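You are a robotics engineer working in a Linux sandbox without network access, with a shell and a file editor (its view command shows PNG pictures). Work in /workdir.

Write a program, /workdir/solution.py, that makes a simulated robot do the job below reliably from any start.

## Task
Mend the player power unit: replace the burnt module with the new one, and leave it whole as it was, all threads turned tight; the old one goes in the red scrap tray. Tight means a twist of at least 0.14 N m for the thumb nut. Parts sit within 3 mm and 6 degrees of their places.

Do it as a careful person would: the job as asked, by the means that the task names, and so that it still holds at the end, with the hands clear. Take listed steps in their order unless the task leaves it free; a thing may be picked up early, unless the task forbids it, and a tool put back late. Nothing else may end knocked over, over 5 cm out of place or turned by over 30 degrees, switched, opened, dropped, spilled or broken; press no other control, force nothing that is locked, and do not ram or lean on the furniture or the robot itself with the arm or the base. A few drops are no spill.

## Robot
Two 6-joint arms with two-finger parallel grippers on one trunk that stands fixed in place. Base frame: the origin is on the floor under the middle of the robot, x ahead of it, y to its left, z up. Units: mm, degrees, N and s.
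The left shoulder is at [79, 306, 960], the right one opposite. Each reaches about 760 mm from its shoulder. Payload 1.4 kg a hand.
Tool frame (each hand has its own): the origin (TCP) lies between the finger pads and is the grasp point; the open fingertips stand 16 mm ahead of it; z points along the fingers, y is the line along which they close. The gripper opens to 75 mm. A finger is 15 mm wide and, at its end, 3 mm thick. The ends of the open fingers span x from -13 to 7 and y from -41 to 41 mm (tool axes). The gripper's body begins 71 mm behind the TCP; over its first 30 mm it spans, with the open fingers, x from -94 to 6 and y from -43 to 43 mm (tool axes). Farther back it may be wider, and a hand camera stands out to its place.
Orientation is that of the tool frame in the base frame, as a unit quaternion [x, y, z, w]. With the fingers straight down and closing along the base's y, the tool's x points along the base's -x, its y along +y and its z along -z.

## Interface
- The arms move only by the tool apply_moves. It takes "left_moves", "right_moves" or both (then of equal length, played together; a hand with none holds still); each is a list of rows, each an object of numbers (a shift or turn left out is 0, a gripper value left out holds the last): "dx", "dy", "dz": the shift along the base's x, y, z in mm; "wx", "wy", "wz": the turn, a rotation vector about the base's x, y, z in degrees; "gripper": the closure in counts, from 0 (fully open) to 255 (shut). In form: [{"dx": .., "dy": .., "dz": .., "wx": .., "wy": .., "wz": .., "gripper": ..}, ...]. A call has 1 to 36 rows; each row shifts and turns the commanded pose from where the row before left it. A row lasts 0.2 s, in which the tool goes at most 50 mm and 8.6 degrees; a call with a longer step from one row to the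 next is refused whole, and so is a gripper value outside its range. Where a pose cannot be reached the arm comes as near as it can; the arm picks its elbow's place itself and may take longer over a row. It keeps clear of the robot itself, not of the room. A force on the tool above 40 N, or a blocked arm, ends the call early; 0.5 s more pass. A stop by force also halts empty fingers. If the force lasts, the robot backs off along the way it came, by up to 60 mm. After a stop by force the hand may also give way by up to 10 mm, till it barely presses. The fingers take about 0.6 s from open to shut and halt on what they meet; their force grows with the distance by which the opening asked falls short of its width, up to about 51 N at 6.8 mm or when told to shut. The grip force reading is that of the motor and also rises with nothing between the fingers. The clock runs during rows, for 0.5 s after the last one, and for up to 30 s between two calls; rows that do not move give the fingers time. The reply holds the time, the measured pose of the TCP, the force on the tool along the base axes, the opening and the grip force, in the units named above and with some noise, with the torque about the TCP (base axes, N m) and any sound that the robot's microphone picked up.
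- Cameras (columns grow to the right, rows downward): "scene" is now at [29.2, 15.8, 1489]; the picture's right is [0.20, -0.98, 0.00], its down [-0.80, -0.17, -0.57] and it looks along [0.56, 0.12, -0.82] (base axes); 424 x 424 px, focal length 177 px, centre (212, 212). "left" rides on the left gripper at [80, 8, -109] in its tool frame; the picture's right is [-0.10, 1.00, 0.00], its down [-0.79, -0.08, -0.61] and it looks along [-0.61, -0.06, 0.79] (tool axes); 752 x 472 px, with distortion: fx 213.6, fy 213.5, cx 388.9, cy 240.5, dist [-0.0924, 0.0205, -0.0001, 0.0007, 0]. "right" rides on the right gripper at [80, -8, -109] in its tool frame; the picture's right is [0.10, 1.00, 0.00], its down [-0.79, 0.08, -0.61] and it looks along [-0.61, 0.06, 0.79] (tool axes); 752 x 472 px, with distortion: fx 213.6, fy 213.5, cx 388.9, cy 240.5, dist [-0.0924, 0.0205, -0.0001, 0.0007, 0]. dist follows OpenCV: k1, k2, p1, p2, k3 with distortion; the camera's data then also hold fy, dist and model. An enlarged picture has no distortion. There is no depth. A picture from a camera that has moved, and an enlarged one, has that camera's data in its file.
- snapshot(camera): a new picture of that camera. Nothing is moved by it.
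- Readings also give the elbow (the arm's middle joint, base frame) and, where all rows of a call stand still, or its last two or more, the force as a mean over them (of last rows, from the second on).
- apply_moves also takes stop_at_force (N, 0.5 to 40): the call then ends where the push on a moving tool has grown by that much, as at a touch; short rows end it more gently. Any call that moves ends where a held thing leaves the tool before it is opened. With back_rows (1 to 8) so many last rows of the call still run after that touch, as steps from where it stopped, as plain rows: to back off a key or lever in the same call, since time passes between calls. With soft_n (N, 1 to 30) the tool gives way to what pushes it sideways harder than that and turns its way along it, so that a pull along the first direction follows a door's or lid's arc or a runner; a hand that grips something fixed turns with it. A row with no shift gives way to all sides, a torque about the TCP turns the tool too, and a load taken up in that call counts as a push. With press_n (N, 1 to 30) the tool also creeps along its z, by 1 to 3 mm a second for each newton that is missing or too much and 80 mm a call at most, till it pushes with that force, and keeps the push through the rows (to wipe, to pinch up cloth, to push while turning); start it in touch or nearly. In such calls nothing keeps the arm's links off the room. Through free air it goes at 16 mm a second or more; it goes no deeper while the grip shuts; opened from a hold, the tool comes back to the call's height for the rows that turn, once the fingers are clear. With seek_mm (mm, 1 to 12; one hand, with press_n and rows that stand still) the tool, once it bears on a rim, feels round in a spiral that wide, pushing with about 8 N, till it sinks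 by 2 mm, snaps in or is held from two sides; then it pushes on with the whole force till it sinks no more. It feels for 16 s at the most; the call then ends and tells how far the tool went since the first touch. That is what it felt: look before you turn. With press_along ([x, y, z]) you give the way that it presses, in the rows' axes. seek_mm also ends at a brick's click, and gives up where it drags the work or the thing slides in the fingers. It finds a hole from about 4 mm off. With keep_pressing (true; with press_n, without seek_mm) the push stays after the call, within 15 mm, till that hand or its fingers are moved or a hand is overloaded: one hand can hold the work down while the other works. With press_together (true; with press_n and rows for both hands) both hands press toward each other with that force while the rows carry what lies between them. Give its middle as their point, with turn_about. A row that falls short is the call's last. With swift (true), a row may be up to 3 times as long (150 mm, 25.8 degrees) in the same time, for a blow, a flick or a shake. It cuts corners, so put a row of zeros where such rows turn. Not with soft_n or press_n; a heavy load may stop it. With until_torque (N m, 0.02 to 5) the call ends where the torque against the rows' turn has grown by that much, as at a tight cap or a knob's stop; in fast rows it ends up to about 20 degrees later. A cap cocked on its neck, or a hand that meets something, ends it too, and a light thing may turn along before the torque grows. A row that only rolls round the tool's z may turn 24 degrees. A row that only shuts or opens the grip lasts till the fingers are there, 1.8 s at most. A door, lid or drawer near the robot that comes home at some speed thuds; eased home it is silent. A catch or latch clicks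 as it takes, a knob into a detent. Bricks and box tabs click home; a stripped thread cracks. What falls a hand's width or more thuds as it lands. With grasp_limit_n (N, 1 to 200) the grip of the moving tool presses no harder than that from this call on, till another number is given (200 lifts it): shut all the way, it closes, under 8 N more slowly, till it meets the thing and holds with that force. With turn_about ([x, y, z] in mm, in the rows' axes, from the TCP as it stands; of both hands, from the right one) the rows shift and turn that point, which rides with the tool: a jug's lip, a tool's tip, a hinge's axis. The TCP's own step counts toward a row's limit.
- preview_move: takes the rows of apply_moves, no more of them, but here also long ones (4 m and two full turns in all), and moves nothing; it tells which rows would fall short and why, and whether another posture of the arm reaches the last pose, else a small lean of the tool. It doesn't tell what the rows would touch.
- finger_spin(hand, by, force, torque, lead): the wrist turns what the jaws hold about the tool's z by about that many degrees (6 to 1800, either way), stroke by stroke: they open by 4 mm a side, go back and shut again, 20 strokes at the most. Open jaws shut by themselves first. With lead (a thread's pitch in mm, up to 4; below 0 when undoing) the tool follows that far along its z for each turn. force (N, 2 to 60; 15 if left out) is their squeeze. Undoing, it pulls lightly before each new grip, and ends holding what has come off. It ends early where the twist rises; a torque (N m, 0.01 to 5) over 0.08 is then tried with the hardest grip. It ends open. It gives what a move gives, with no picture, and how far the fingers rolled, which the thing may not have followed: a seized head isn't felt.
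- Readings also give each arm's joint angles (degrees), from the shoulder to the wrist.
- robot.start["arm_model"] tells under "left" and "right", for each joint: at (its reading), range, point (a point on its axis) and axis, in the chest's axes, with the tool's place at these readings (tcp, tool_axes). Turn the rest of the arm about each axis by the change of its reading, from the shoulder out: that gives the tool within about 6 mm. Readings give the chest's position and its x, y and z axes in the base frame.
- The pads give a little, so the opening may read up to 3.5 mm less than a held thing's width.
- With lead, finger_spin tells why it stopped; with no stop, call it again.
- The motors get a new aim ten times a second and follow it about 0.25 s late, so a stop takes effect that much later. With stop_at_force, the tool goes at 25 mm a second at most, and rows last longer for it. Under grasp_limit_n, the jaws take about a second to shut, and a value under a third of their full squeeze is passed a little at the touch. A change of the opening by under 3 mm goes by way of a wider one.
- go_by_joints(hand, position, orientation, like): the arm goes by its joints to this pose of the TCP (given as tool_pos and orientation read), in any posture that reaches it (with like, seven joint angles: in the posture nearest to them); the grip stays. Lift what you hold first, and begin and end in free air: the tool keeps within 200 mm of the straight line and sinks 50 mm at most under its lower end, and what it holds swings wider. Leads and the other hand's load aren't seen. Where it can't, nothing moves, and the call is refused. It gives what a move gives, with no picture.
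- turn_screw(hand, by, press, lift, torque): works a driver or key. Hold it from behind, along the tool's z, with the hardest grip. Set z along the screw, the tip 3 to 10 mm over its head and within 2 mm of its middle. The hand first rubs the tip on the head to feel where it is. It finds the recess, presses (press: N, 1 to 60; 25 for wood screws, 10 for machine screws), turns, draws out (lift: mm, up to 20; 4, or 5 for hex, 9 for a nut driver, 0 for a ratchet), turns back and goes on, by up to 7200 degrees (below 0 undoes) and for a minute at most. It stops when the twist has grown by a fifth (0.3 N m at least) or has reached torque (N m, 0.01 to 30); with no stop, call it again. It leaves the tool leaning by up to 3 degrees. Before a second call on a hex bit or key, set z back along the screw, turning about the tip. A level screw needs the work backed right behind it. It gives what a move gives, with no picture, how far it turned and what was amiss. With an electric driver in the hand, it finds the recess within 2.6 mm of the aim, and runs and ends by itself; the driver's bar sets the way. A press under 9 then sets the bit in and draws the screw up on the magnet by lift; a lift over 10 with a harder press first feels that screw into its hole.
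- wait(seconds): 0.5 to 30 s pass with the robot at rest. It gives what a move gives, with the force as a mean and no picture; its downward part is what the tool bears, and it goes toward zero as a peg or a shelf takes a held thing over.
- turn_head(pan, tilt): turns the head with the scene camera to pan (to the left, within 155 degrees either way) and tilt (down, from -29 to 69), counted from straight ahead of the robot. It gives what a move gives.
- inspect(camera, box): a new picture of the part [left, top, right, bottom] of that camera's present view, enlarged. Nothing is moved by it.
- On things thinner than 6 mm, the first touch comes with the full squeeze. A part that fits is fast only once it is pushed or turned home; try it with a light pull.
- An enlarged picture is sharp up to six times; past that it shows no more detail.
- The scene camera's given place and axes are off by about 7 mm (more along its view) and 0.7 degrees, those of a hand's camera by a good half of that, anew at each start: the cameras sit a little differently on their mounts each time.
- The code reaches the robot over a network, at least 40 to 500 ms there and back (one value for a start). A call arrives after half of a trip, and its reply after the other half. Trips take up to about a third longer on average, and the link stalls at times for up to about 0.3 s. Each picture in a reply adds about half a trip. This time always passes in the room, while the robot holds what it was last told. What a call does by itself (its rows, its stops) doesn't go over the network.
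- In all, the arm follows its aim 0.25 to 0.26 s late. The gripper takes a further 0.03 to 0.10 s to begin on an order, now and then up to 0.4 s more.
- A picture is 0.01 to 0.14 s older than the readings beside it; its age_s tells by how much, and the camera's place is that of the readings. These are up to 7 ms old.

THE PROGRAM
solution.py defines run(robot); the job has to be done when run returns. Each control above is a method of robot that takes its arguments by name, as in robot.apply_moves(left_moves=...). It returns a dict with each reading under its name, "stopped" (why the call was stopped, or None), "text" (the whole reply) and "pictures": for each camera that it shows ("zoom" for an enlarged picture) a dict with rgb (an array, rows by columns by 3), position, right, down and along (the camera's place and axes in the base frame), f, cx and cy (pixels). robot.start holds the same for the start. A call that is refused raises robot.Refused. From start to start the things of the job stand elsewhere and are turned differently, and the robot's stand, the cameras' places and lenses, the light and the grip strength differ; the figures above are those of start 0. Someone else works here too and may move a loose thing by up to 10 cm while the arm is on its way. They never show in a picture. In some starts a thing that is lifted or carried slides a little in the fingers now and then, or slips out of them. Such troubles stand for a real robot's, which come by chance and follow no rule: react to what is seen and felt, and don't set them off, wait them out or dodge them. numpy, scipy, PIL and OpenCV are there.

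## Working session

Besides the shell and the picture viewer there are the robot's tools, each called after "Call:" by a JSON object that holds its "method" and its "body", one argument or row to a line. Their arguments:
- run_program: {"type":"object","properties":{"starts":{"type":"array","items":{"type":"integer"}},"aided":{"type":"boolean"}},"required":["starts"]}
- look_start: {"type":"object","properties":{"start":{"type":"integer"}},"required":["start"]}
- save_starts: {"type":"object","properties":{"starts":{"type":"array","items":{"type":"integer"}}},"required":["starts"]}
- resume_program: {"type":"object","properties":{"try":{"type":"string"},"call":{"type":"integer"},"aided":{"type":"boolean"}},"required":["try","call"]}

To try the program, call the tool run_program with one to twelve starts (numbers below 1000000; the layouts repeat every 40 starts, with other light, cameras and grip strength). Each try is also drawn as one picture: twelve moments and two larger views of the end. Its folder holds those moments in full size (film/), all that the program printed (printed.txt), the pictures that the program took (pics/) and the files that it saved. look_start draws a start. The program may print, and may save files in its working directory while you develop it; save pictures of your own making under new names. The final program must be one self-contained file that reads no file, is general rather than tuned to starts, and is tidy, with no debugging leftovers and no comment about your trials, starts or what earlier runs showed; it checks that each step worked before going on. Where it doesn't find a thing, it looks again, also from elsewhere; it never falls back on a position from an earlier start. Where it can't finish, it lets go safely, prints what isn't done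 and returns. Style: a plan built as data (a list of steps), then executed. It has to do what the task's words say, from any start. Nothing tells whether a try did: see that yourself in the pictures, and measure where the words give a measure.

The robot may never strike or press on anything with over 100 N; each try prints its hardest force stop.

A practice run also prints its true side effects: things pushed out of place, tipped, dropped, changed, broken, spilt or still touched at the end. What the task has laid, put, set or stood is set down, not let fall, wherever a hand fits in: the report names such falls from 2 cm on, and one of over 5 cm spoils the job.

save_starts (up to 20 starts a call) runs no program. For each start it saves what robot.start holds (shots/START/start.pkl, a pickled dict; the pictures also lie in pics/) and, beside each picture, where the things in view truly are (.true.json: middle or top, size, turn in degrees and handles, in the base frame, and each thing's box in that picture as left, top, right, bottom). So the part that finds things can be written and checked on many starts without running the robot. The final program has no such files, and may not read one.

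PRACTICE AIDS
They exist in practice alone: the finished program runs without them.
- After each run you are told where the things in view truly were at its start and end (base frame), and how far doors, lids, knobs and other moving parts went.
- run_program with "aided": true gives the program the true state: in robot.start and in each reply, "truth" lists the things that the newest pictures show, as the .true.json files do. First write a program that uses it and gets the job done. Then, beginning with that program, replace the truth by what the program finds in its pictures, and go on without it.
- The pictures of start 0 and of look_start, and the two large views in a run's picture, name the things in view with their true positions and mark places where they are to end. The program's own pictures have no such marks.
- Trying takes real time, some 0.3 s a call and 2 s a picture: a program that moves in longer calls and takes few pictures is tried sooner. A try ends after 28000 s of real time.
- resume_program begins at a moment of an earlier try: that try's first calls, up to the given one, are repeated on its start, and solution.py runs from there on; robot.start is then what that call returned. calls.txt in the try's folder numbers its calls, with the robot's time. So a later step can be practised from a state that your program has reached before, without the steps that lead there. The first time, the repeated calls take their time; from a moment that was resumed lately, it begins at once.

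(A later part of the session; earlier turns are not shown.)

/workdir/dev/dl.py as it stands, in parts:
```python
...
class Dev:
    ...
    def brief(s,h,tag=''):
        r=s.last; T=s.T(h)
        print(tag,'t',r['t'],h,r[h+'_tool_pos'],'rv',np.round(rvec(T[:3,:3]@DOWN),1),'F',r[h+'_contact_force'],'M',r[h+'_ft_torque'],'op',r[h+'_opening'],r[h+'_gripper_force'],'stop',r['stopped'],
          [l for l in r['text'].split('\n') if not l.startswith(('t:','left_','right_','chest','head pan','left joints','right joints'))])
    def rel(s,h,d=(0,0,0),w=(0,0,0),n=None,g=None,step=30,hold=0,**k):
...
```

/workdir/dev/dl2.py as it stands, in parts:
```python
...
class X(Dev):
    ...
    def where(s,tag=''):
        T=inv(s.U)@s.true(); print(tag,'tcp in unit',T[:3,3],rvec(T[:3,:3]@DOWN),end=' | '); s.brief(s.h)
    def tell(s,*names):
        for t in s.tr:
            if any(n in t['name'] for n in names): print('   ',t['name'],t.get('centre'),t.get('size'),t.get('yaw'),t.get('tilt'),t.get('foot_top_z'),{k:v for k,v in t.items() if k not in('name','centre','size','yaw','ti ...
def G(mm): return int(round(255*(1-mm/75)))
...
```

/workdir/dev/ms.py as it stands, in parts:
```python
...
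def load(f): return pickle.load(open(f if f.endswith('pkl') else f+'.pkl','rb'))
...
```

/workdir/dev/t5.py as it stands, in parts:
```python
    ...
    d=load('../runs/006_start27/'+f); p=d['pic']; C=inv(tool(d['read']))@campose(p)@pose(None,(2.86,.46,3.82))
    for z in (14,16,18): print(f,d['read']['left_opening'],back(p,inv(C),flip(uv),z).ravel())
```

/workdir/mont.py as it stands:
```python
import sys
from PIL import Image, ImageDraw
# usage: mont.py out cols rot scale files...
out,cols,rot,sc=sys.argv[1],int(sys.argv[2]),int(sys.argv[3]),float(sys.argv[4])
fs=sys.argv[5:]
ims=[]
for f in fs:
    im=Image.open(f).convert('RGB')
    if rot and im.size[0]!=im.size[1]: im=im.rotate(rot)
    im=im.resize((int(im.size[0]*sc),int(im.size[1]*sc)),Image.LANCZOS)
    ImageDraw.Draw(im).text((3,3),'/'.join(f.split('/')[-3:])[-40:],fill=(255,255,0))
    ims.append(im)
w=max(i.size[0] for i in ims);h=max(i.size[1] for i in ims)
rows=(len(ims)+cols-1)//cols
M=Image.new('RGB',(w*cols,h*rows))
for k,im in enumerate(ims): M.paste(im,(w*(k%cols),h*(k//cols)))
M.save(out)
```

View /workdir/v.png

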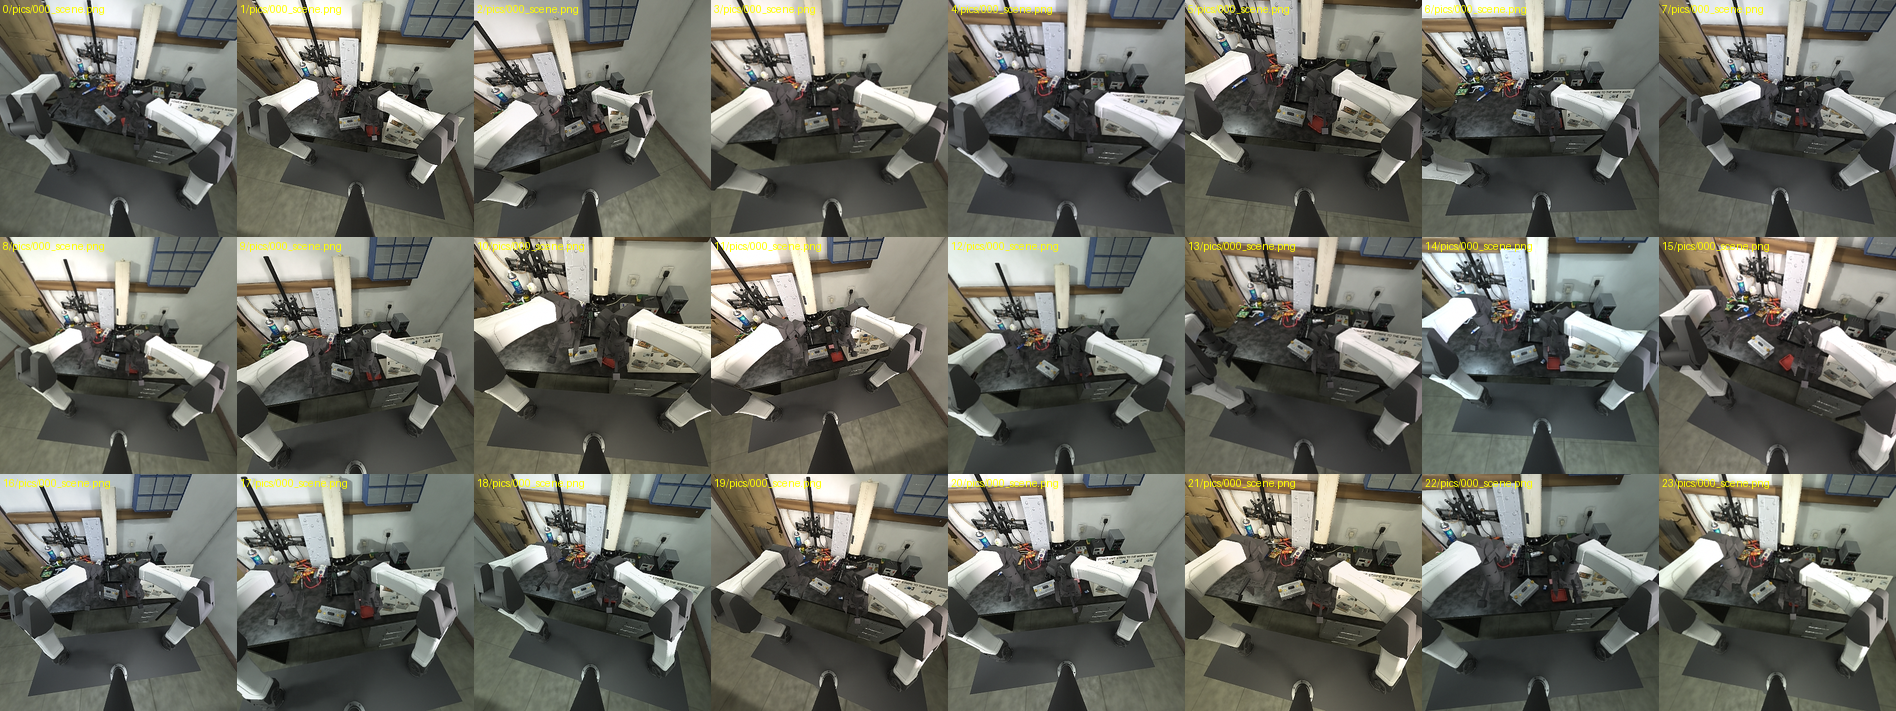

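```bash
mkdir -p /workdir/src && cd /workdir/src && cat > 10_geometry.py <<'EOF'
import cv2
import numpy as np
from scipy import ndimage
from scipy.spatial.transform import Rotation


class Setback(Exception):
    """A step did not work; the message says what was seen or felt."""


# ---------------------------------------------------------------- geometry

def rot(x=0.0, y=0.0, z=0.0):
    """Rotation matrix of a rotation vector in degrees."""
    return cv2.Rodrigues(np.radians([x, y, z]))[0]


def rotvec(R):
    return np.degrees(Rotation.from_matrix(R[:3, :3]).as_rotvec())


def pose(p=(0, 0, 0), R=None):
    T = np.eye(4)
    T[:3, 3] = p
    if R is not None:
        T[:3, :3] = R
    return T


def flat(x, y, z, yaw=0.0):
    return pose((x, y, z), rot(z=yaw))


def inv(T):
    return pose(-T[:3, :3].T @ T[:3, 3], T[:3, :3].T)


def apply(T, points):
    return np.asarray(points, float) @ T[:3, :3].T + T[:3, 3]


def twist(T):
    """Shift and rotation vector of a small motion."""
    return np.r_[T[:3, 3], rotvec(T)]


def untwist(v):
    return pose(v[:3], rot(*v[3:]))


def shifted(T, dx=0.0, dy=0.0, dz=0.0):
    return pose((dx, dy, dz)) @ T


def blend(A, B, share):
    turn = rot(*(share * rotvec(B[:3, :3] @ A[:3, :3].T)))
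    return pose(A[:3, 3] + share * (B[:3, 3] - A[:3, 3]), turn @ A[:3, :3])


def yaw_of(T):
    return np.degrees(np.arctan2(T[1, 0], T[0, 0]))


def tilt_of(T):
    return np.degrees(np.arccos(np.clip(T[2, 2], -1, 1)))


def wrap(angle):
    return (angle + 180) % 360 - 180


def norm(v):
    return float(np.linalg.norm(v))


def downward(x, y, z, yaw=0.0, lean=0.0):
    """Tool pose with the fingers down, the camera behind and the tips leaning ahead by lean."""
    return pose((x, y, z), rot(z=yaw) @ rot(y=180 - lean))


class Linkage:
    """Closed-form kinematics of one arm.

    Joints: heading, shoulder, elbow, wrist pitch, wrist yaw, roll.
    """

    def __init__(self, model, chest):
        points = np.array(model["point"]) + chest
        at, limits = np.array(model["at"]), np.array(model["range"])
        used = [0, 1, 3, 4, 5, 6]
        side = np.sign(model["axis"][0][2])
        sign, zero = np.array([side, 1, 1, 1, side, side]), np.array([0, 0, 0, 0, 90, 0])
        self.low, self.high = np.sort((limits[used].T - zero) * sign, axis=0)
        q = (at[used] - zero) * sign
        self.base = np.r_[points[0, :2], points[1, 2]]
        shoulder, elbow, wrist, knuckle = (points[[1, 3, 4, 5]] - self.base) @ rot(z=q[0])
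        self.offset = shoulder[0]
        self.upper, self.fore = norm(elbow - shoulder), norm(wrist - elbow)
        self.bend = np.degrees(np.arctan2(*(wrist - elbow)[::2])) - q[1] - q[2]
        self.wrist = (knuckle - wrist) @ rot(y=q[1:4].sum())[:, 2]
        self.hand = np.zeros(3)
        self.hand = apply(inv(self.forward(q)), np.array(model["tcp"]) + chest)

    def joints_at(self, q):
        """Places of the elbow, the wrist and the knuckle (the wrist's yaw joint)."""
        a = np.radians([q[1], q[1] + q[2] + self.bend, q[1] + q[2] + q[3]])
        lengths = np.array([self.upper, self.fore, self.wrist])
        r, z = self.offset + np.cumsum(lengths * np.sin(a)), np.cumsum(lengths * np.cos(a))
        heading = np.radians(q[0])
        return self.base + np.c_[r * np.cos(heading), r * np.sin(heading), z]

    def forward(self, q):
        R = rot(z=q[0]) @ rot(y=q[1] + q[2] + q[3]) @ rot(x=q[4]) @ rot(z=q[5])
        return pose(self.joints_at(q)[2] + R @ self.hand, R)

    def inverse(self, T):
        """Joints for a tool pose; beyond reach the elbow comes out below its limit."""
        knuckle = T[:3, 3] - T[:3, :3] @ self.hand - self.base
        heading = np.degrees(np.arctan2(knuckle[1], knuckle[0]))
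        M = rot(z=-heading) @ T[:3, :3]
        pitch = np.arctan2(M[0, 2], M[2, 2]) % (2 * np.pi)
        yaw, roll = np.degrees([-np.arcsin(np.clip(M[1, 2], -1, 1)), np.arctan2(M[1, 0], M[1, 1])])
        r = np.hypot(*knuckle[:2]) - self.offset - self.wrist * np.sin(pitch)
        z = knuckle[2] - self.wrist * np.cos(pitch)
        cosine = (r * r + z * z - self.upper ** 2 - self.fore ** 2) / (2 * self.upper * self.fore)
        fold = np.arccos(np.clip(cosine, -1, 1)) - max(cosine - 1, 0) * 3
        shoulder = np.degrees(np.arctan2(r, z) - np.arctan2(self.fore * np.sin(fold),
                                                             self.upper + self.fore * np.cos(fold)))
        elbow = np.degrees(fold) - self.bend
        return np.array([heading, shoulder, elbow, np.degrees(pitch) - shoulder - elbow, yaw, roll])

    def margin(self, q):
        """Degrees that are left to the nearest joint limit or to the stretched elbow."""
        return min((q - self.low).min(), (self.high - q).min(), (q[2] + self.bend - 22) / 2)
EOF
cd /workdir && python3 - <<'EOF'
import pickle,time
exec(open('src/10_geometry.py').read())
np.set_printoptions(suppress=True,precision=2,linewidth=150)
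for s in (27,3,9):
  st=pickle.load(open(f'shots/{s}/start.pkl','rb'))
  for h in('left','right'):
    L=Linkage(st['arm_model'][h],np.array(st['chest position']))
    T=pose(st[h+'_tool_pos'],Rotation.from_quat(st[h+'_orientation']).as_matrix())
    q=L.inverse(T); p=st['pictures'][h]; u,_,vt=np.linalg.svd(np.array([p['right'],p['down'],p['along']]).T)
    print(h,L.offset,L.upper,L.fore,L.bend,L.wrist,L.hand,q,st[h+'_joint angles'],twist(inv(T)@L.forward(q)),twist(inv(T)@pose(p['position'],u@vt)))
print(L.low,L.high)
import glob
for f in sorted(glob.glob('runs/013_start27/[gh]*.pkl')):
    r=pickle.load(open(f,'rb'))['read']; h='left';L=Linkage(st['arm_model'][h],np.array(st['chest position']))
    T=pose(r[h+'_tool_pos'],Rotation.from_quat(r[h+'_orientation']).as_matrix()); print(L.inverse(T),r[h+'_joint angles'])
t=time.time()
for i in range(1000): L.inverse(T)
print(time.time()-t)
EOF
```

```text
left 20.05517355514356 263.98020759140263 252.23215496839416 -13.750467566790917 73.94485687996675 [ 44.05   0.   166.28] [21.96 10.85 93.91 75.37 -0.3  21.84] [-22.0, 10.8, 0.0, 93.9, 75.3, 90.3, -21.9] [ 0.  0.  0. -0. -0. -0.] [  80.72    7.9  -109.35  -28.45  -31.43   91.85]
right 20.006245904688758 263.98371161872836 252.20715691669022 -13.760947778491044 73.9488150291181 [ 44.     0.06 166.28] [51.71 32.78 63.57 83.88 -0.11 51.48] [51.7, 32.8, 0.0, 63.6, 83.8, 90.0, 51.5] [-0.  0.  0. -0. -0.  0.] [  80.67   -7.7  -109.26  -30.57  -27.81   81.16]
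left 19.996486677982844 263.96941110666586 252.2910026140449 -13.764643582653306 73.97596032425352 [ 44.     0.01 166.3 ] [-25.1    5.59  92.85  81.41  -0.2  -24.99] [25.1, 5.6, 0.0, 92.8, 81.5, 90.1, 25.0] [-0.  0. -0.  0. -0. -0.] [  79.48    7.96 -109.4   -28.36  -31.37   91.76]
right 20.012492257973882 263.9961552750342 252.2003172083652 -13.764839101485265 74.05950910737313 [ 44.01   0.02 166.24] [40.15  9.07 86.59 84.08  0.22 40.04] [40.1, 9.1, 0.0, 86.6, 84.1, 90.1, 40.0] [ 0.  0.  0. -0. -0.  0.] [  79.36   -8.04 -109.68  -30.54  -27.66   81.11]
left 20.033958354961722 263.97920372635406 252.2544152239956 -13.778705700984645 74.06894960635039 [ 44.02   0.02 166.29] [-31.86  16.88  86.23  76.81   0.35 -31.63] [31.9, 16.9, 0.0, 86.2, 76.8, 89.7, 31.7] [-0. -0. -0.  0. -0.  0.] [  80.45    7.52 -109.29  -28.59  -31.34   91.66]
right 19.962456492031965 264.0537255938646 252.2235119888707 -13.753581437509581 74.03449857821644 [ 43.99   0.03 166.35] [31.   15.33 88.31 76.28  0.31 30.66] [31.0, 15.4, 0.0, 88.3, 76.3, 90.2, 30.7] [0. 0. 0. 0. 0. 0.] [  80.51   -7.75 -109.59  -30.6   -27.64   81.05]
[-148.  -88.    2.  -88.  -88. -118.] [173. 118. 175.  88.  88. 118.]
[  2.76  41.88  70.41  68.81   2.72 -19.95] [-2.7, 41.9, 0.0, 70.3, 68.9, 87.3, 19.9]
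[-4.3  35.73 87.42 59.1   1.88 63.47] [4.3, 35.7, 0.0, 87.4, 59.0, 88.1, -63.4]
[   5.14   31.24   93.7    57.08    1.43 -102.49] [-5.1, 31.3, 0.0, 93.7, 57.1, 88.5, 102.5]
[  4.57  39.76  84.08  57.96   2.3  -18.46] [-4.6, 39.7, 0.0, 84.1, 57.9, 87.7, 18.4]
[  2.76  41.88  70.41  68.81   2.72 -19.95] [-2.7, 41.9, 0.0, 70.3, 68.9, 87.3, 19.9]
[-4.3  35.73 87.42 59.1   1.88 63.47] [4.3, 35.7, 0.0, 87.4, 59.0, 88.1, -63.4]
[   5.14   31.24   93.7    57.08    1.43 -102.49] [-5.1, 31.3, 0.0, 93.7, 57.1, 88.5, 102.5]
[  4.57  39.76  84.08  57.96   2.3  -18.46] [-4.6, 39.7, 0.0, 84.1, 57.9, 87.7, 18.4]
0.047464847564697266
```

```bash
cd /workdir && python3 - <<'EOF'
import pickle,time,glob
exec(open('src/10_geometry.py').read())
np.set_printoptions(suppress=True,precision=2,linewidth=150)
def m(r,p,h):
    T=pose(r[h+'_tool_pos'],Rotation.from_quat(r[h+'_orientation']).as_matrix());u,_,vt=np.linalg.svd(np.array([p['right'],p['down'],p['along']]).T)
    return twist(inv(T)@pose(p['position'],u@vt))
A=[]
for s in range(40):
  st=pickle.load(open(f'shots/{s}/start.pkl','rb')); A.append(np.r_[m(st,st['pictures']['left'],'left'),m(st,st['pictures']['right'],'right'),st['pictures']['left']['f'],st['pictures']['left']['cx']])
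A=np.array(A); print(A.mean(0),A.std(0),sep='\n'); print(A[:6])
for f in sorted(glob.glob('runs/013_start27/*.pkl')):
    d=pickle.load(open(f,'rb')); print(f,m(d['read'],d['pic'],'left'))
EOF
```

```text
[  80.1     7.88 -109.43  -28.45  -31.35   91.75   80.09   -7.74 -109.53  -30.55  -27.71   81.11  213.6   388.9 ]
[0.39 0.35 0.15 0.07 0.08 0.08 0.52 0.34 0.23 0.07 0.08 0.07 0.   0.  ]
[[  80.87    7.73 -109.22  -28.47  -31.4    91.79   80.77   -7.78 -109.58  -30.6   -27.75   81.11  213.6   388.9 ]
 [  79.8     7.6  -109.51  -28.46  -31.19   91.82   79.31   -7.58 -109.66  -30.51  -27.57   81.19  213.6   388.9 ]
 [  80.27    8.04 -109.41  -28.4   -31.41   91.75   81.5    -7.27 -108.83  -30.45  -27.75   81.13  213.6   388.9 ]
 [  79.48    7.96 -109.4   -28.36  -31.37   91.76   79.36   -8.04 -109.68  -30.54  -27.66   81.11  213.6   388.9 ]
 [  79.65    7.57 -109.25  -28.48  -31.4    91.63   79.61   -7.62 -109.57  -30.51  -27.86   80.96  213.6   388.9 ]
 [  80.07    8.45 -109.79  -28.52  -31.42   91.72   80.53   -7.42 -109.56  -30.63  -27.84   81.15  213.6   388.9 ]]
runs/013_start27/a.pkl [  80.51    8.   -109.67  -28.32  -31.36   91.77]
runs/013_start27/a1.pkl [  80.51    8.   -109.67  -28.32  -31.36   91.78]
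runs/013_start27/b.pkl [  80.42    7.6  -109.25  -28.46  -31.25   91.8 ]
runs/013_start27/c.pkl [  80.55    7.52 -109.35  -28.43  -31.34   91.8 ]
runs/013_start27/d.pkl [  80.34    7.68 -109.47  -28.42  -31.32   91.77]
runs/013_start27/e.pkl [  80.57    7.9  -109.26  -28.42  -31.31   91.77]
runs/013_start27/f.pkl [  80.4     8.   -109.3   -28.44  -31.37   91.81]
runs/013_start27/g0.pkl [  80.34    7.68 -109.79  -28.45  -31.38   91.87]
runs/013_start27/g1.pkl [  79.99    7.77 -109.17  -28.52  -31.48   91.94]
runs/013_start27/g2.pkl [  80.04    7.99 -109.65  -28.39  -31.34   91.75]
runs/013_start27/g3.pkl [  80.81    7.56 -109.32  -28.45  -31.47   91.94]
runs/013_start27/h0.pkl [  80.41    7.5  -109.78  -28.43  -31.44   91.9 ]
runs/013_start27/h1.pkl [  79.13    7.74 -109.26  -28.46  -31.56   92.17]
runs/013_start27/h2.pkl [  80.04    7.99 -109.75  -28.37  -31.34   91.75]
runs/013_start27/h3.pkl [  80.92    7.29 -109.21  -28.45  -31.43   92.03]
```

```bash
cd /workdir/src && cat > 20_vision.py <<'EOF'


# ---------------------------------------------------------------- edge models and their fit to a picture

UP = np.array([0.0, 0.0, 1.0])
LIGHT = np.ones(3) / 3                  # colour steps across an edge, from outside to inside
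ORANGE = np.array([0.7, 0.0, -0.7])
GREEN = np.array([-0.35, 0.7, -0.35])
ANY = np.zeros(3)


def rectangle(x0, x1, y0, y1):
    return np.array([(x0, y0), (x1, y0), (x1, y1), (x0, y1)], float)


def circle(x, y, radius, corners=20):
    a = np.arange(corners) * 2 * np.pi / corners
    return np.c_[x + radius * np.cos(a), y + radius * np.sin(a)]


class Solid:
    """A convex body, as the planes that bound it."""

    def __init__(self, corners):
        self.planes = np.unique(ConvexHull(corners).equations.round(4), axis=0)

    @classmethod
    def prism(cls, outline, z0, z1):
        return cls([(x, y, z) for x, y in outline for z in (z0, z1)])

    def crossing(self, eye, points, grow):
        """Where the rays from eye (0) through the points (1) enter the body; inf for a miss."""
        height = self.planes[:, :3] @ eye + self.planes[:, 3] - grow
        slope = (points - eye) @ self.planes[:, :3].T + 1e-9
        at = -height / slope
        enter = np.where(slope < 0, at, -np.inf).max(1)
        leave = np.where(slope > 0, at, np.inf).min(1)
        return np.where((enter < leave) & (leave > 0), enter, np.inf)

    def distance(self, points):
        return (points @ self.planes[:, :3].T + self.planes[:, 3]).max(-1)


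class Shape:
    """Points along the edges of a thing, and the solids that can hide them."""

    def __init__(self, step=2.0):
        self.step, self.solids = step, []
        self.edges = np.zeros((0, 6, 3))        # point, tangent, inward, two face normals, colour step

    def edge(self, a, b, inward, colour, faces=(UP, UP), step=None):
        """With two like faces it is a painted line, else it counts where it is the outline."""
        a, b = np.array(a, float), np.array(b, float)
        count = max(1, int(norm(b - a) / (step or self.step)))
        rows = [(a + (b - a) * (i + 0.5) / count, (b - a) / norm(b - a), inward, *faces, colour)
                for i in range(count)]
        self.edges = np.concatenate([self.edges, np.array(rows, float)])
        return self

    def patch(self, outline, z, colour, step=None):
        """A level area; outlines run counter-clockwise."""
        for a, b in zip(outline, np.roll(outline, -1, 0)):
            self.edge((*a, z), (*b, z), np.cross(UP, (*(b - a), 0)), colour, step=step)
        return self

    def prism(self, outline, z0, z1, colour=None):
        """An upright body; without a colour it only hides what lies behind it."""
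        self.solids.append(Solid.prism(outline, z0, z1))
        if colour is None:
            return self
        ahead = np.roll(outline, -1, 0)
        sides = np.cross(np.c_[ahead - outline, np.zeros(len(outline))], UP)
        sides /= np.linalg.norm(sides, axis=1)[:, None]
        for a, b, side, before in zip(outline, ahead, sides, np.roll(sides, 1, 0)):
            self.edge((*a, z1), (*b, z1), -side - UP, colour, (side, UP))
            self.edge((*a, z0), (*b, z0), UP - side, colour, (side, -UP))
            self.edge((*a, z0), (*a, z1), -side - before, colour, (side, before))
        return self

    def visible(self, T, blockers=()):
        """The edge points that show; T and the blockers' poses are in the camera's frame."""
        eye = inv(T)[:3, 3]
        facing = np.einsum("nij,nj->ni", self.edges[:, 3:5], eye - self.edges[:, 0]) > 0
        painted = (self.edges[:, 3] == self.edges[:, 4]).all(1)
        shown = np.where(painted, facing[:, 0], facing[:, 0] != facing[:, 1])
        edges, painted = self.edges[shown], painted[shown]
        shown = np.ones(len(edges), bool)
        for solid in self.solids:
            shown &= solid.crossing(eye, edges[:, 0], -0.2) > np.where(painted, 0.997, 1e6)
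        for solid, place in blockers:
            to_solid = inv(place)
            shown &= solid.crossing(to_solid[:3, 3], apply(to_solid @ T, edges[:, 0]), 0.8) > 1
        return edges[shown]


class View:
    """An enlarged (and so undistorted) picture with the camera's place as it was given."""

    def __init__(self, picture, camera):
        self.camera, self.rgb, self.focal = camera, picture["rgb"], picture["f"]
        self.centre = np.array([picture["cx"], picture["cy"]]) - 0.5
        u, _, vt = np.linalg.svd(np.array([picture["right"], picture["down"], picture["along"]]).T)
        self.given = pose(picture["position"], u @ vt)
        self.smooth = cv2.GaussianBlur(self.rgb.astype(np.float32), (0, 0), 0.8) + 20

    def project(self, points):
        return points[..., :2] / np.maximum(points[..., 2:], 1) * self.focal + self.centre

    def inside(self, pixels, border=0):
        size = np.array(self.rgb.shape[1::-1])
        return ((pixels >= border) & (pixels <= size - 1 - border)).all(-1)

    def sample(self, pixels):
        pixels = pixels.astype(np.float32)
        return cv2.remap(self.smooth, pixels[..., 0], pixels[..., 1], cv2.INTER_LINEAR,
                         borderMode=cv2.BORDER_REPLICATE)

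    def edge_candidates(self, pixels, normals, colours, reach):
        """Offsets and strengths of the colour steps that lie across each edge point."""
        offsets = np.arange(-reach - 2, reach + 3.0)
        lines = pixels[:, None] + normals[:, None] * offsets[:, None]
        aside = 1.5 * normals[:, None, ::-1] * (1, -1)
        profile = self.sample(lines - aside) + self.sample(lines) + self.sample(lines + aside)
        level = (profile[:, 2:] + profile[:, :-2]) / 4 + profile.mean(1, keepdims=True) / 2
        change = (profile[:, 2:] - profile[:, :-2]) / level
        response = np.where(colours.any(1)[:, None], (change * colours[:, None]).sum(-1),
                            np.sqrt((change ** 2).mean(-1)))
        a, b, c = response[:, :-2], response[:, 1:-1], response[:, 2:]
        peak = (b > a) & (b >= c) & (b > 0.04)
        fine = np.where(peak, 0.5 * (a - c) / np.minimum(a - 2 * b + c, -1e-6), 0)
        return offsets[2:-2] + fine, np.where(peak, b / (np.abs(b) + 0.15), 0)


Fit = namedtuple("Fit", "pose score count information")


def fit_shape(view, shape, expected, spread, blockers=(), start=None, reaches=(3, 1.5, 0.8, 0.5), thin=1):
    """Pose of a shape in the camera's frame that lays its edges on the picture's.

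    spread is the covariance of the expected pose in the shape's own frame. The score is the
    share of the visible edge points that found an edge.
    """
    T = expected if start is None else start
    stiffness = np.linalg.inv(spread)
    for reach in reaches:
        edges = shape.visible(T, blockers)[::thin]
        edges = edges[view.inside(view.project(apply(T, edges[:, 0])), 4)]
        if len(edges) < 6:
            return Fit(T, 0.0, 0, np.zeros((6, 6)))
        points = edges[:, 0]
        seen = apply(T, points)
        pixels, scale = view.project(seen), view.focal / np.median(seen[:, 2])
        normals = (view.project(apply(T, points + 0.1 * edges[:, 1])) - pixels)[:, ::-1] * (1, -1)
        inward = view.project(apply(T, points + 0.1 * edges[:, 2])) - pixels
        normals *= (np.sign((normals * inward).sum(1)) / (np.linalg.norm(normals, axis=1) + 1e-9))[:, None]
        offsets, strength = view.edge_candidates(pixels, normals, edges[:, 5], int(max(reach * scale, 2)) + 1)
        trust = min(1.0, 30 / len(points)) / max(0.2 * scale, 0.5, 0.3 * reach * scale) ** 2
        for share in (0.7, 0.7, 0.5, 0.4, 0.4):
            seen = apply(T, points)
            misses = offsets - ((view.project(seen) - pixels) * normals).sum(1)[:, None]
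            weights = strength / (1 + (misses / max(share * reach * scale, 0.6)) ** 2) ** 2
            best = np.arange(len(points)), weights.argmax(1)
            miss, weight = misses[best], weights[best] * trust
            slope = np.c_[normals, -(normals * seen[:, :2]).sum(1) / seen[:, 2]] * view.focal / seen[:, 2:]
            slope = slope @ T[:3, :3]
            jacobian = np.c_[slope, np.radians(np.cross(points, slope))]
            information = (jacobian.T * weight) @ jacobian
            pull = (jacobian.T * weight) @ miss + stiffness @ twist(inv(T) @ expected)
            T = T @ untwist(np.linalg.solve(information + stiffness, pull))
    found = (weight > 0) & (np.abs(miss) < max(1.0, 0.7 * reaches[-1] * scale))
    return Fit(T, found.mean(), len(points), information)


def search_shape(view, shape, guesses, spread, blockers=(), keep=4):
    """Best fit from many (expected, start) pairs: a rough pass over all, a fine one over the best."""
    thin = max(1, len(shape.visible(guesses[0][1])) // 70)
    rough = [(fit_shape(view, shape, expected, spread, blockers, start, (4, 2), thin), expected)
             for expected, start in guesses]
    rough.sort(key=lambda pair: -merit(pair[0]))
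    return max((fit_shape(view, shape, expected, spread, blockers, fit.pose) for fit, expected in rough[:keep]),
               key=merit)


def merit(fit):
    return fit.score * fit.count / (fit.count + 10)
EOF
sed -i 's/^import cv2$/from collections import namedtuple\n\nimport cv2/; s/^from scipy.spatial.transform/from scipy.spatial import ConvexHull\nfrom scipy.spatial.transform/' 10_geometry.py; head -12 10_geometry.py
cd /workdir; python3 mont.py v.png 2 180 1 runs/013_start27/a.png runs/013_start27/a1.png runs/013_start27/b.png runs/013_start27/c.png runs/012_start27/b.png runs/012_start27/f1.png
```

```text
from collections import namedtuple

import cv2
import numpy as np
from scipy import ndimage
from scipy.spatial import ConvexHull
from scipy.spatial.transform import Rotation


class Setback(Exception):
    """A step did not work; the message says what was seen or felt."""
```

View /workdir/v.png

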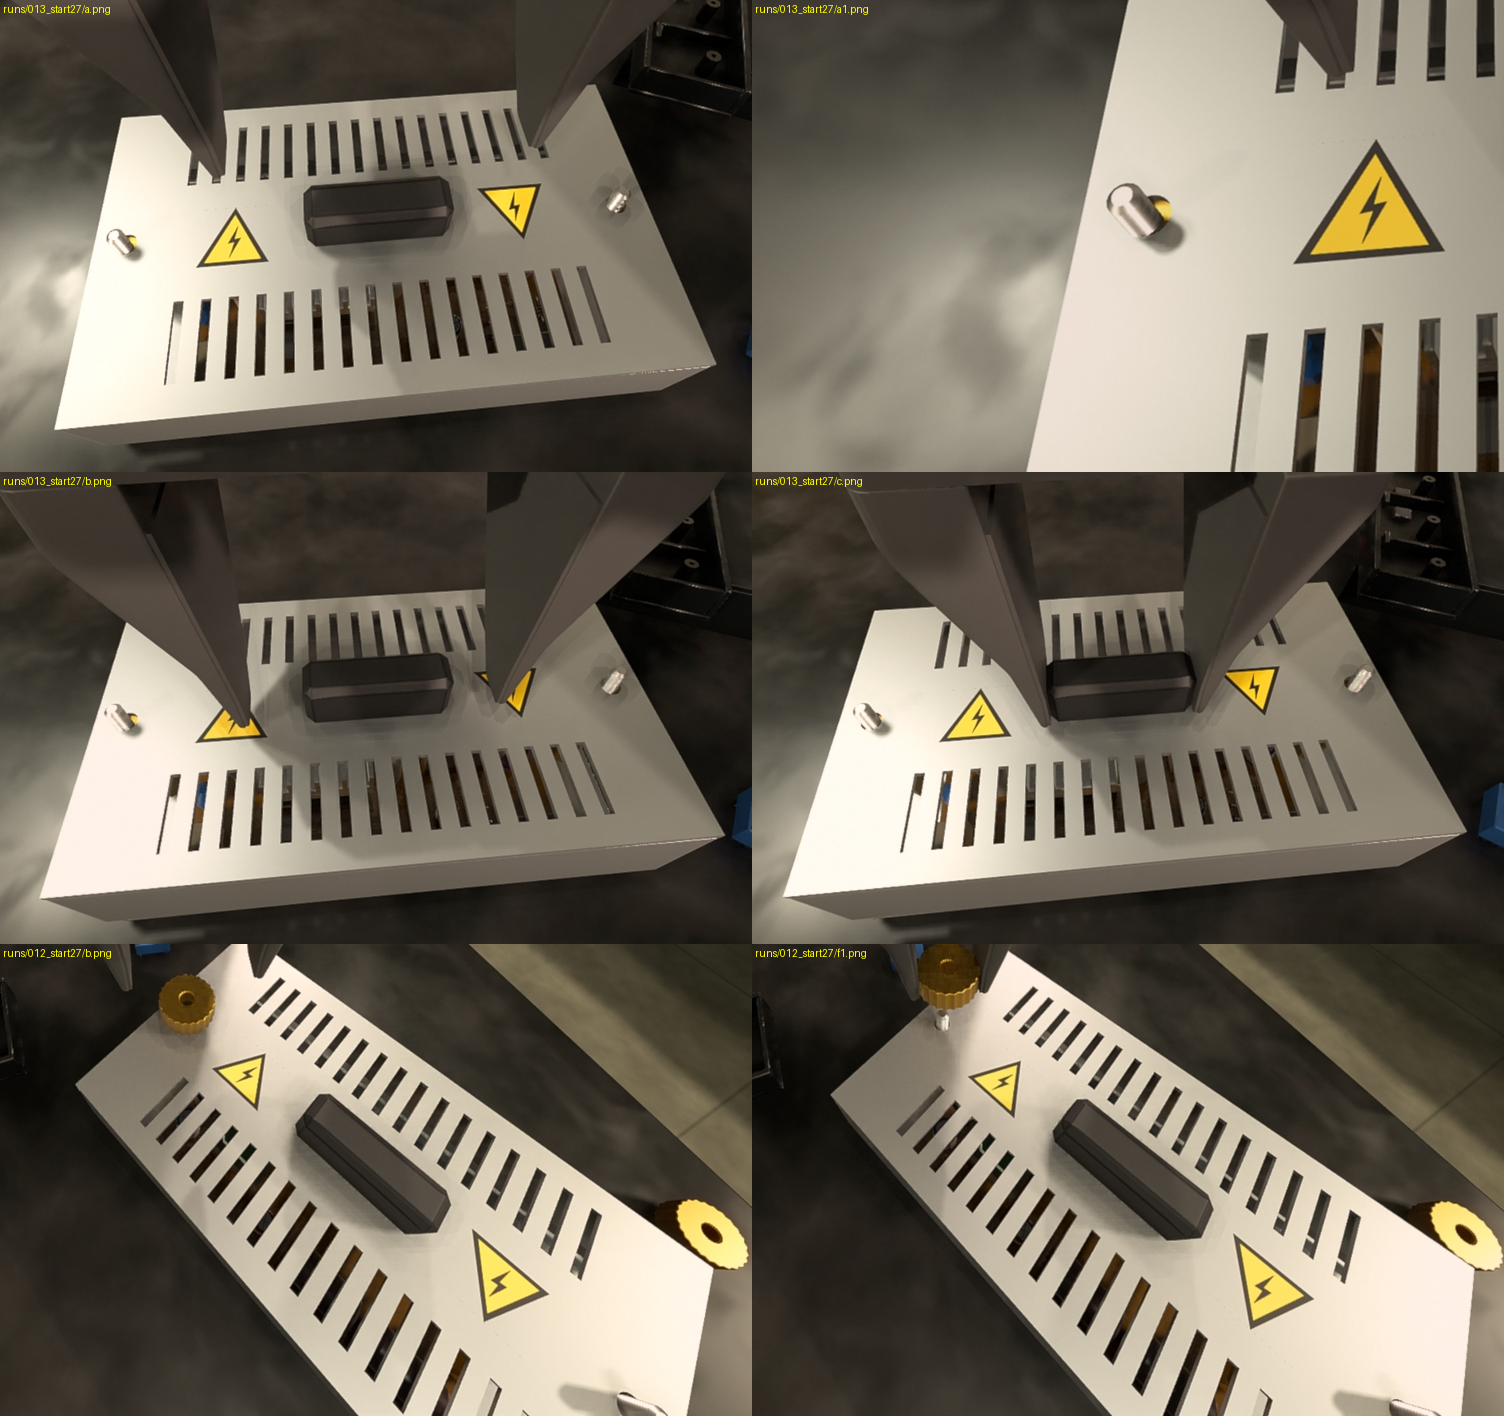

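```bash
cd /workdir/src && cat > 40_world.py <<'EOF'


# ---------------------------------------------------------------- what is known about the robot and the bench

class World:
    """A Kalman filter over the robot's errors, the bench's height and the unit's place."""

    JOINTS = {"left": slice(0, 6), "right": slice(6, 12)}
    MOUNT = {"left": slice(12, 18), "right": slice(18, 24), "scene": slice(24, 30)}
    UNIT, BENCH = slice(30, 33), 33

    def __init__(self, start):
        self.state = np.zeros(34)
        self.state[self.BENCH] = BENCH_HEIGHT
        self.spread = np.diag(np.r_[[2.0] * 12, ([3.5] * 3 + [0.4] * 3) * 2, 5, 5, 8, [0.6] * 3, 30, 30, 10, 8] ** 2)
        self.links, self.mounts, self.last_joints = {}, {}, {}
        for hand in self.JOINTS:
            self.links[hand] = Linkage(start["arm_model"][hand], np.array(start["chest position"]))
            self.mounts[hand] = inv(read_pose(start, hand)) @ View(start["pictures"][hand], hand).given

    def bench(self, state=None):
        return flat(0, 0, (self.state if state is None else state)[self.BENCH])

    def unit(self, state=None):
        state = self.state if state is None else state
        x, y, yaw = state[self.UNIT]
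        return flat(x, y, state[self.BENCH], yaw)

    def tool(self, hand, joints, state=None):
        return self.links[hand].forward(joints + (self.state if state is None else state)[self.JOINTS[hand]])

    def joints_in(self, view):
        return self.links[view.camera].inverse(view.given @ inv(self.mounts[view.camera]))

    def camera(self, view, state=None):
        state = self.state if state is None else state
        place = view.given
        if view.camera != "scene":
            place = self.tool(view.camera, self.joints_in(view), state) @ self.mounts[view.camera]
        return place @ untwist(state[self.MOUNT[view.camera]])

    def loosen(self, part, sigmas):
        index = np.arange(len(self.state))[part]
        self.spread[index, index] += np.square(sigmas)

    def note_posture(self, view):
        """The joints' errors change a little with the posture."""
        if view.camera != "scene":
            joints = self.joints_in(view)
            change = np.abs(joints - self.last_joints.get(view.camera, joints))
            self.loosen(self.JOINTS[view.camera], 0.05 + 0.002 * change[3:].max() + 0.008 * change[:3].max())
            self.last_joints[view.camera] = joints

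    def sensitivity(self, function, state):
        """Twist of a pose, in its own frame, per unit of each state."""
        back = inv(function(state))
        return np.stack([twist(back @ function(state + 0.01 * e)) / 0.01 for e in np.eye(len(state))], 1)

    def expect(self, view, parent, local, slack):
        """A thing's pose in the camera's frame and its covariance; slack is along the parent's axes."""
        def seen(state):
            return inv(self.camera(view, state)) @ parent(state) @ local
        turn = np.kron(np.eye(2), local[:3, :3].T)
        own = turn @ np.diag(np.square(slack) + 1e-4) @ turn.T
        slope = self.sensitivity(seen, self.state)
        return seen, own, slope @ self.spread @ slope.T + own

    def learn(self, view, fit, parent, local, slack):
        """Take a fit in; gives the thing's pose in its parent's frame."""
        seen, own, _ = self.expect(view, parent, local, slack)
        noise = own + np.linalg.inv(fit.information + 1e-6 * np.eye(6)) + np.diag([0.1] * 3 + [0.05] * 3) ** 2
        state = self.state
        for _ in range(3):
            slope = self.sensitivity(seen, state)
            gain = self.spread @ slope.T @ np.linalg.inv(slope @ self.spread @ slope.T + noise)
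            state = self.state + gain @ (twist(inv(seen(state)) @ fit.pose) + slope @ (state - self.state))
        self.state = state
        self.spread = self.spread - gain @ slope @ self.spread
        self.spread = (self.spread + self.spread.T) / 2
        return inv(parent(state)) @ self.camera(view) @ fit.pose


def read_pose(readings, hand):
    return pose(readings[hand + "_tool_pos"], Rotation.from_quat(readings[hand + "_orientation"]).as_matrix())
EOF
cat > 50_arm.py <<'EOF'


# ---------------------------------------------------------------- one arm

def counts(opening):
    return int(np.clip(round(255 * (1 - opening / 75)), 0, 255))


def rows_along(poses):
    keys = ("dx", "dy", "dz", "wx", "wy", "wz")
    return [dict(zip(keys, map(float, np.r_[B[:3, 3] - A[:3, 3], rotvec(B[:3, :3] @ A[:3, :3].T)])))
            for A, B in zip(poses, poses[1:])]


class Link:
    """The calls to the robot, with its latest readings."""

    def __init__(self, robot):
        self.robot, self.readings = robot, robot.start

    def call(self, name, **arguments):
        reply = getattr(self.robot, name)(**arguments)
        if "left_tool_pos" in reply:
            self.readings = reply
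        return reply

    def zoom(self, camera, pixels):
        """An enlarged picture that takes in these pixels of the camera's plain view."""
        size = np.array(self.robot.start["pictures"][camera]["rgb"].shape[1::-1])
        low, high = np.clip(pixels.min(0), 0, size), np.clip(pixels.max(0), 0, size)
        extent = size * np.clip(((high - low) / size).max(), 1 / 6, 1)
        corner = np.clip((low + high - extent) / 2, 0, size - extent)
        reply = self.call("inspect", camera=camera, box=[int(round(v)) for v in (*corner, *(corner + extent))])
        return View(reply["pictures"]["zoom"], camera)


class Arm:
    """Moves are given as true poses; the filter turns them into poses as the motors read them."""

    def __init__(self, link, world, name):
        self.link, self.world, self.name, self.linkage = link, world, name, world.links[name]

    def reading(self, key):
        return np.array(self.link.readings[f"{self.name}_{key}"], float)

    def joints(self):
        return self.linkage.inverse(read_pose(self.link.readings, self.name))

    def tool(self):
        return self.world.tool(self.name, self.joints())

    def opening(self):
        return float(self.reading("opening"))

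    def joints_for(self, T):
        return self.linkage.inverse(T) - self.world.state[World.JOINTS[self.name]]

    def margin(self, T):
        return self.linkage.margin(self.joints_for(T))

    def as_read(self, T):
        return self.linkage.forward(self.joints_for(T))

    def play(self, rows, **options):
        """Gives why the robot stopped early, if it did."""
        for first in range(0, len(rows), 36):
            reply = self.link.call("apply_moves", **{self.name + "_moves": rows[first:first + 36]}, **options)
            if reply["stopped"]:
                return reply["stopped"]
        return None

    def grip(self, opening, **options):
        self.play([{"gripper": counts(opening)}], **options)
        return self.opening()

    def line_rows(self, A, B, step=30.0, turn=8.0):
        count = int(np.ceil(max(norm(B[:3, 3] - A[:3, 3]) / step, norm(rotvec(inv(A) @ B)) / turn, 0.1)))
        return rows_along([self.as_read(blend(A, B, i / count)) for i in range(count + 1)])

    def line(self, T, step=30.0, opening=None, **options):
        rows = self.line_rows(self.tool(), T, step)
        if opening is not None:
            rows[0]["gripper"] = counts(opening)
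        return self.play(rows, **options)

    def sweep_poses(self, A, B, step=50.0, turn=18.0):
        """A way that keeps within reach: the knuckle goes round the arm's base, the wrist by its joints."""
        ends = []
        for T in (A, B):
            q = self.linkage.inverse(T)
            knuckle = self.linkage.joints_at(q)[2] - self.linkage.base
            ends.append(np.r_[q[0], np.hypot(*knuckle[:2]), knuckle[2], q[1:4].sum(), q[4:]])
        change = np.abs(ends[1] - ends[0])
        length = norm([np.radians(change[0]) * max(ends[0][1], ends[1][1]), change[1], change[2]])
        count = int(np.ceil(max(length / step, (change[0] + change[3:].sum()) / turn, 1)))
        count += count > 2
        poses = []
        for share in np.r_[0, (np.arange(1, count) - 0.5) / max(count - 1, 1), 1]:
            heading, radius, z, pitch, yaw, roll = ends[0] + share * (ends[1] - ends[0])
            R = rot(z=heading) @ rot(y=pitch) @ rot(x=yaw) @ rot(z=roll)
            poses.append(pose(self.linkage.base + rot(z=heading) @ (radius, 0, z) + R @ self.linkage.hand, R))
        return poses

    def sweep(self, T, opening=None):
        rows = rows_along([self.as_read(P) for P in self.sweep_poses(self.tool(), T)])
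        if opening is not None:
            rows[0]["gripper"] = counts(opening)
        return self.play(rows, swift=True)

    def settle(self, T, tolerance=0.7):
        """Small moves till the readings say that the tool is there."""
        for _ in range(6):
            miss = T[:3, 3] - self.tool()[:3, 3]
            if norm(miss[:2]) < tolerance and abs(miss[2]) < 1.5 * tolerance:
                break
            self.line(blend(self.tool(), T, 0.9))

    def look(self, points):
        """An enlarged picture that takes in these points of the room."""
        lens = self.link.robot.start["pictures"][self.name]
        seen = apply(inv(self.tool() @ self.world.mounts[self.name]), points)
        rays = seen[:, :2] / np.maximum(seen[:, 2:], 20)
        square = np.minimum((rays ** 2).sum(1, keepdims=True), 4)
        rays *= 1 + lens["dist"][0] * square + lens["dist"][1] * square ** 2
        view = self.link.zoom(self.name, rays * lens["f"] + (lens["cx"], lens["cy"]))
        self.world.note_posture(view)
        return view
EOF
cat > 30_things.py <<'EOF'


# ---------------------------------------------------------------- the things of the job

BENCH_HEIGHT = 750.0


def cover_shape():
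    shape = Shape().patch(rectangle(-88, 88, -49, 49), 52, LIGHT)
    for side in (1, -1):
        for x in range(-60, 61, 8):
            shape.patch(rectangle(x - 1.5, x + 1.5, 30 * side - 11, 30 * side + 11), 52, -LIGHT, step=7)
        shape.patch(side * np.array([(-56, -9.2), (-34, -9.2), (-45, 9.5)]), 52, -LIGHT, step=1.5)
    return shape.prism(rectangle(-22, 22, -6, 6), 52, 70)
EOF
cd /workdir; cat > dev/core.py <<'EOF'
"""loads the program's sources, plus dev helpers"""
import glob,pickle,os,json,time
for _f in sorted(glob.glob('/workdir/src/[0-9]*.py')): exec(compile(open(_f).read(),_f,'exec'))
np.set_printoptions(suppress=True,precision=2,linewidth=170)
def load(f): return pickle.load(open(f if f.endswith('pkl') else f+'.pkl','rb'))
def keep(view,name,world=None,**more):
    cv2.imwrite(name+'.png',view.rgb[...,::-1])
    pic=dict(rgb=view.rgb,f=view.focal,cx=view.centre[0]+.5,cy=view.centre[1]+.5,position=view.given[:3,3],right=view.given[:3,0],down=view.given[:3,1],along=view.given[:3,2])
    pickle.dump(dict(pic=pic,camera=view.camera,C=None if world is None else world.camera(view),U=None if world is None else world.unit(),state=None if world is None else world.state,**more),open(name+'.pkl','wb'))
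def box_points(T,x0,x1,y0,y1,z0,z1): return apply(T,[(x,y,z) for x in(x0,x1) for y in(y0,y1) for z in(z0,z1)])
def draw(view,items,f=None,sc=1.5):
    im=cv2.resize(view.rgb[...,::-1].copy(),None,fx=sc,fy=sc,interpolation=cv2.INTER_CUBIC)
    for shape,T,*bl in items:
        e=shape.visible(T,*bl)
        for u in view.project(apply(T,e[:,0])):
            if np.abs(u).max()<5000: cv2.circle(im,tuple(int(x) for x in (u+.5)*sc),1,(0,255,0),-1)
    if view.camera!='scene': im=np.ascontiguousarray(im[::-1,::-1])
    if f: cv2.imwrite(f,im)
    return im
def sheet(ims,cols,f='/workdir/v.png',sc=1):
    h=max(i.shape[0] for i in ims); w=max(i.shape[1] for i in ims); rows=-(-len(ims)//cols); M=np.zeros((rows*h,cols*w,3),np.uint8)
    for k,i in enumerate(ims): M[k//cols*h:k//cols*h+i.shape[0],k%cols*w:k%cols*w+i.shape[1]]=i
    cv2.imwrite(f,cv2.resize(M,None,fx=sc,fy=sc,interpolation=cv2.INTER_AREA))
def rectify(view,T,z,x0,x1,y0,y1,s,grid=10):
    X,Y=np.meshgrid(np.arange(x0,x1,1/s),np.arange(y1,y0,-1/s))
    uv=view.project(apply(T,np.stack([X,Y,X*0+z],-1))).astype(np.float32)
    im=cv2.remap(view.rgb[...,::-1].copy(),uv[...,0],uv[...,1],cv2.INTER_CUBIC)
    if grid:
        for x in range(int(np.ceil(x0/grid))*grid,int(x1),grid):
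            u=int(round((x-x0)*s)); im[::4,u]=(0,255,0); cv2.putText(im,str(x),(u+1,12),0,.4,(0,255,255))
        for y in range(int(np.ceil(y0/grid))*grid+grid,int(y1),grid):
            v=int(round((y1-y)*s)); im[v,::4]=(0,255,0); cv2.putText(im,str(y),(1,v-2),0,.4,(0,255,255))
    return im
def brief(arm,tag=''):
    r=arm.link.readings; h=arm.name; T=inv(arm.world.unit())@arm.tool()
    extra=[l for l in r['text'].split('\n') if not l.startswith(('t:','left_','right_','chest','head pan','left joints','right joints','stops so','stopped in'))]
    print(tag,'t',r['t'],h[0],'U',T[:3,3],rotvec(T[:3,:3]@np.diag([-1,1,-1])).round(1),'F',r[h+'_contact_force'],'M',r[h+'_ft_torque'],'op',r[h+'_opening'],r[h+'_gripper_force'],(r['stopped'] or '')[:70],extra or '')
def tell(truth,*names):
    for t in truth or []:
        if any(n in t['name'] for n in names): print('   ',t['name'],t.get('centre'),t.get('yaw'),t.get('tilt'),t.get('foot_top_z'),{k:v for k,v in t.items() if k not in('name','centre','size','yaw','tilt','foot_top_z','box')} or '')
class Spy:
    """keeps the newest truth"""
    def __init__(s,robot): s._r=robot; s.start=robot.start; s.Refused=robot.Refused; s.truth=robot.start.get('truth'); s.calls=0
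    def __getattr__(s,n):
        f=getattr(s._r,n)
        def g(**k):
            r=f(**k); s.calls+=1
            if r.get('truth'): s.truth=r['truth']
            return r
        return g
EOF
cat > solution.py <<'EOF'
import sys; sys.path.insert(0,'/workdir/dev')
from core import *
def run(robot):
    t0=time.time()
    robot=Spy(robot); link=Link(robot); w=World(robot.start); L,R=Arm(link,w,'left'),Arm(link,w,'right')
    R.sweep(downward(230,-300,985,0,10)); L.sweep(downward(240,430,985,35,10))
    link.call('turn_head',pan=12,tilt=55)
    p=link.call('snapshot',camera='scene')['pictures']['scene']; v=View(p,'scene'); keep(v,'s0',w,truth=robot.truth)
    for name,(x0,x1,y0,y1) in dict(s1=(280,800,-200,480),s2=(300,700,50,450),s3=(350,800,-200,200)).items():
        z=link.zoom('scene',v.project(apply(inv(v.given),box_points(np.eye(4),x0,x1,y0,y1,750,800)))); keep(z,name,w,truth=robot.truth)
        if name=='s1': c=[t for t in robot.truth if t['name']=='power unit case'][0]
    w.state[World.UNIT]=*c['centre'][:2],c['yaw']; U=w.unit()
    T=downward(*U[:2,3],860,c['yaw']+90); T=shifted(T,-20,0,0)
    for lean in range(0,30,3):
        T=downward(*T[:3,3],c['yaw']+90,lean)
        if L.margin(T)>4: break
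    L.sweep(shifted(T,dz=40),opening=60); L.line(T)
    keep(L.look(box_points(U,-100,100,-65,65,52,52)),'a',w,op=L.opening(),truth=robot.truth)
    for op in (50,20):
        L.grip(op); keep(L.look(box_points(L.tool(),0,8,-40,40,-25,20)),'f%d'%op,w,op=L.opening())
    print('sim',link.readings['t'],'real',time.time()-t0,time.time()%10000,lean)
EOF
```

```text
(no output)
```

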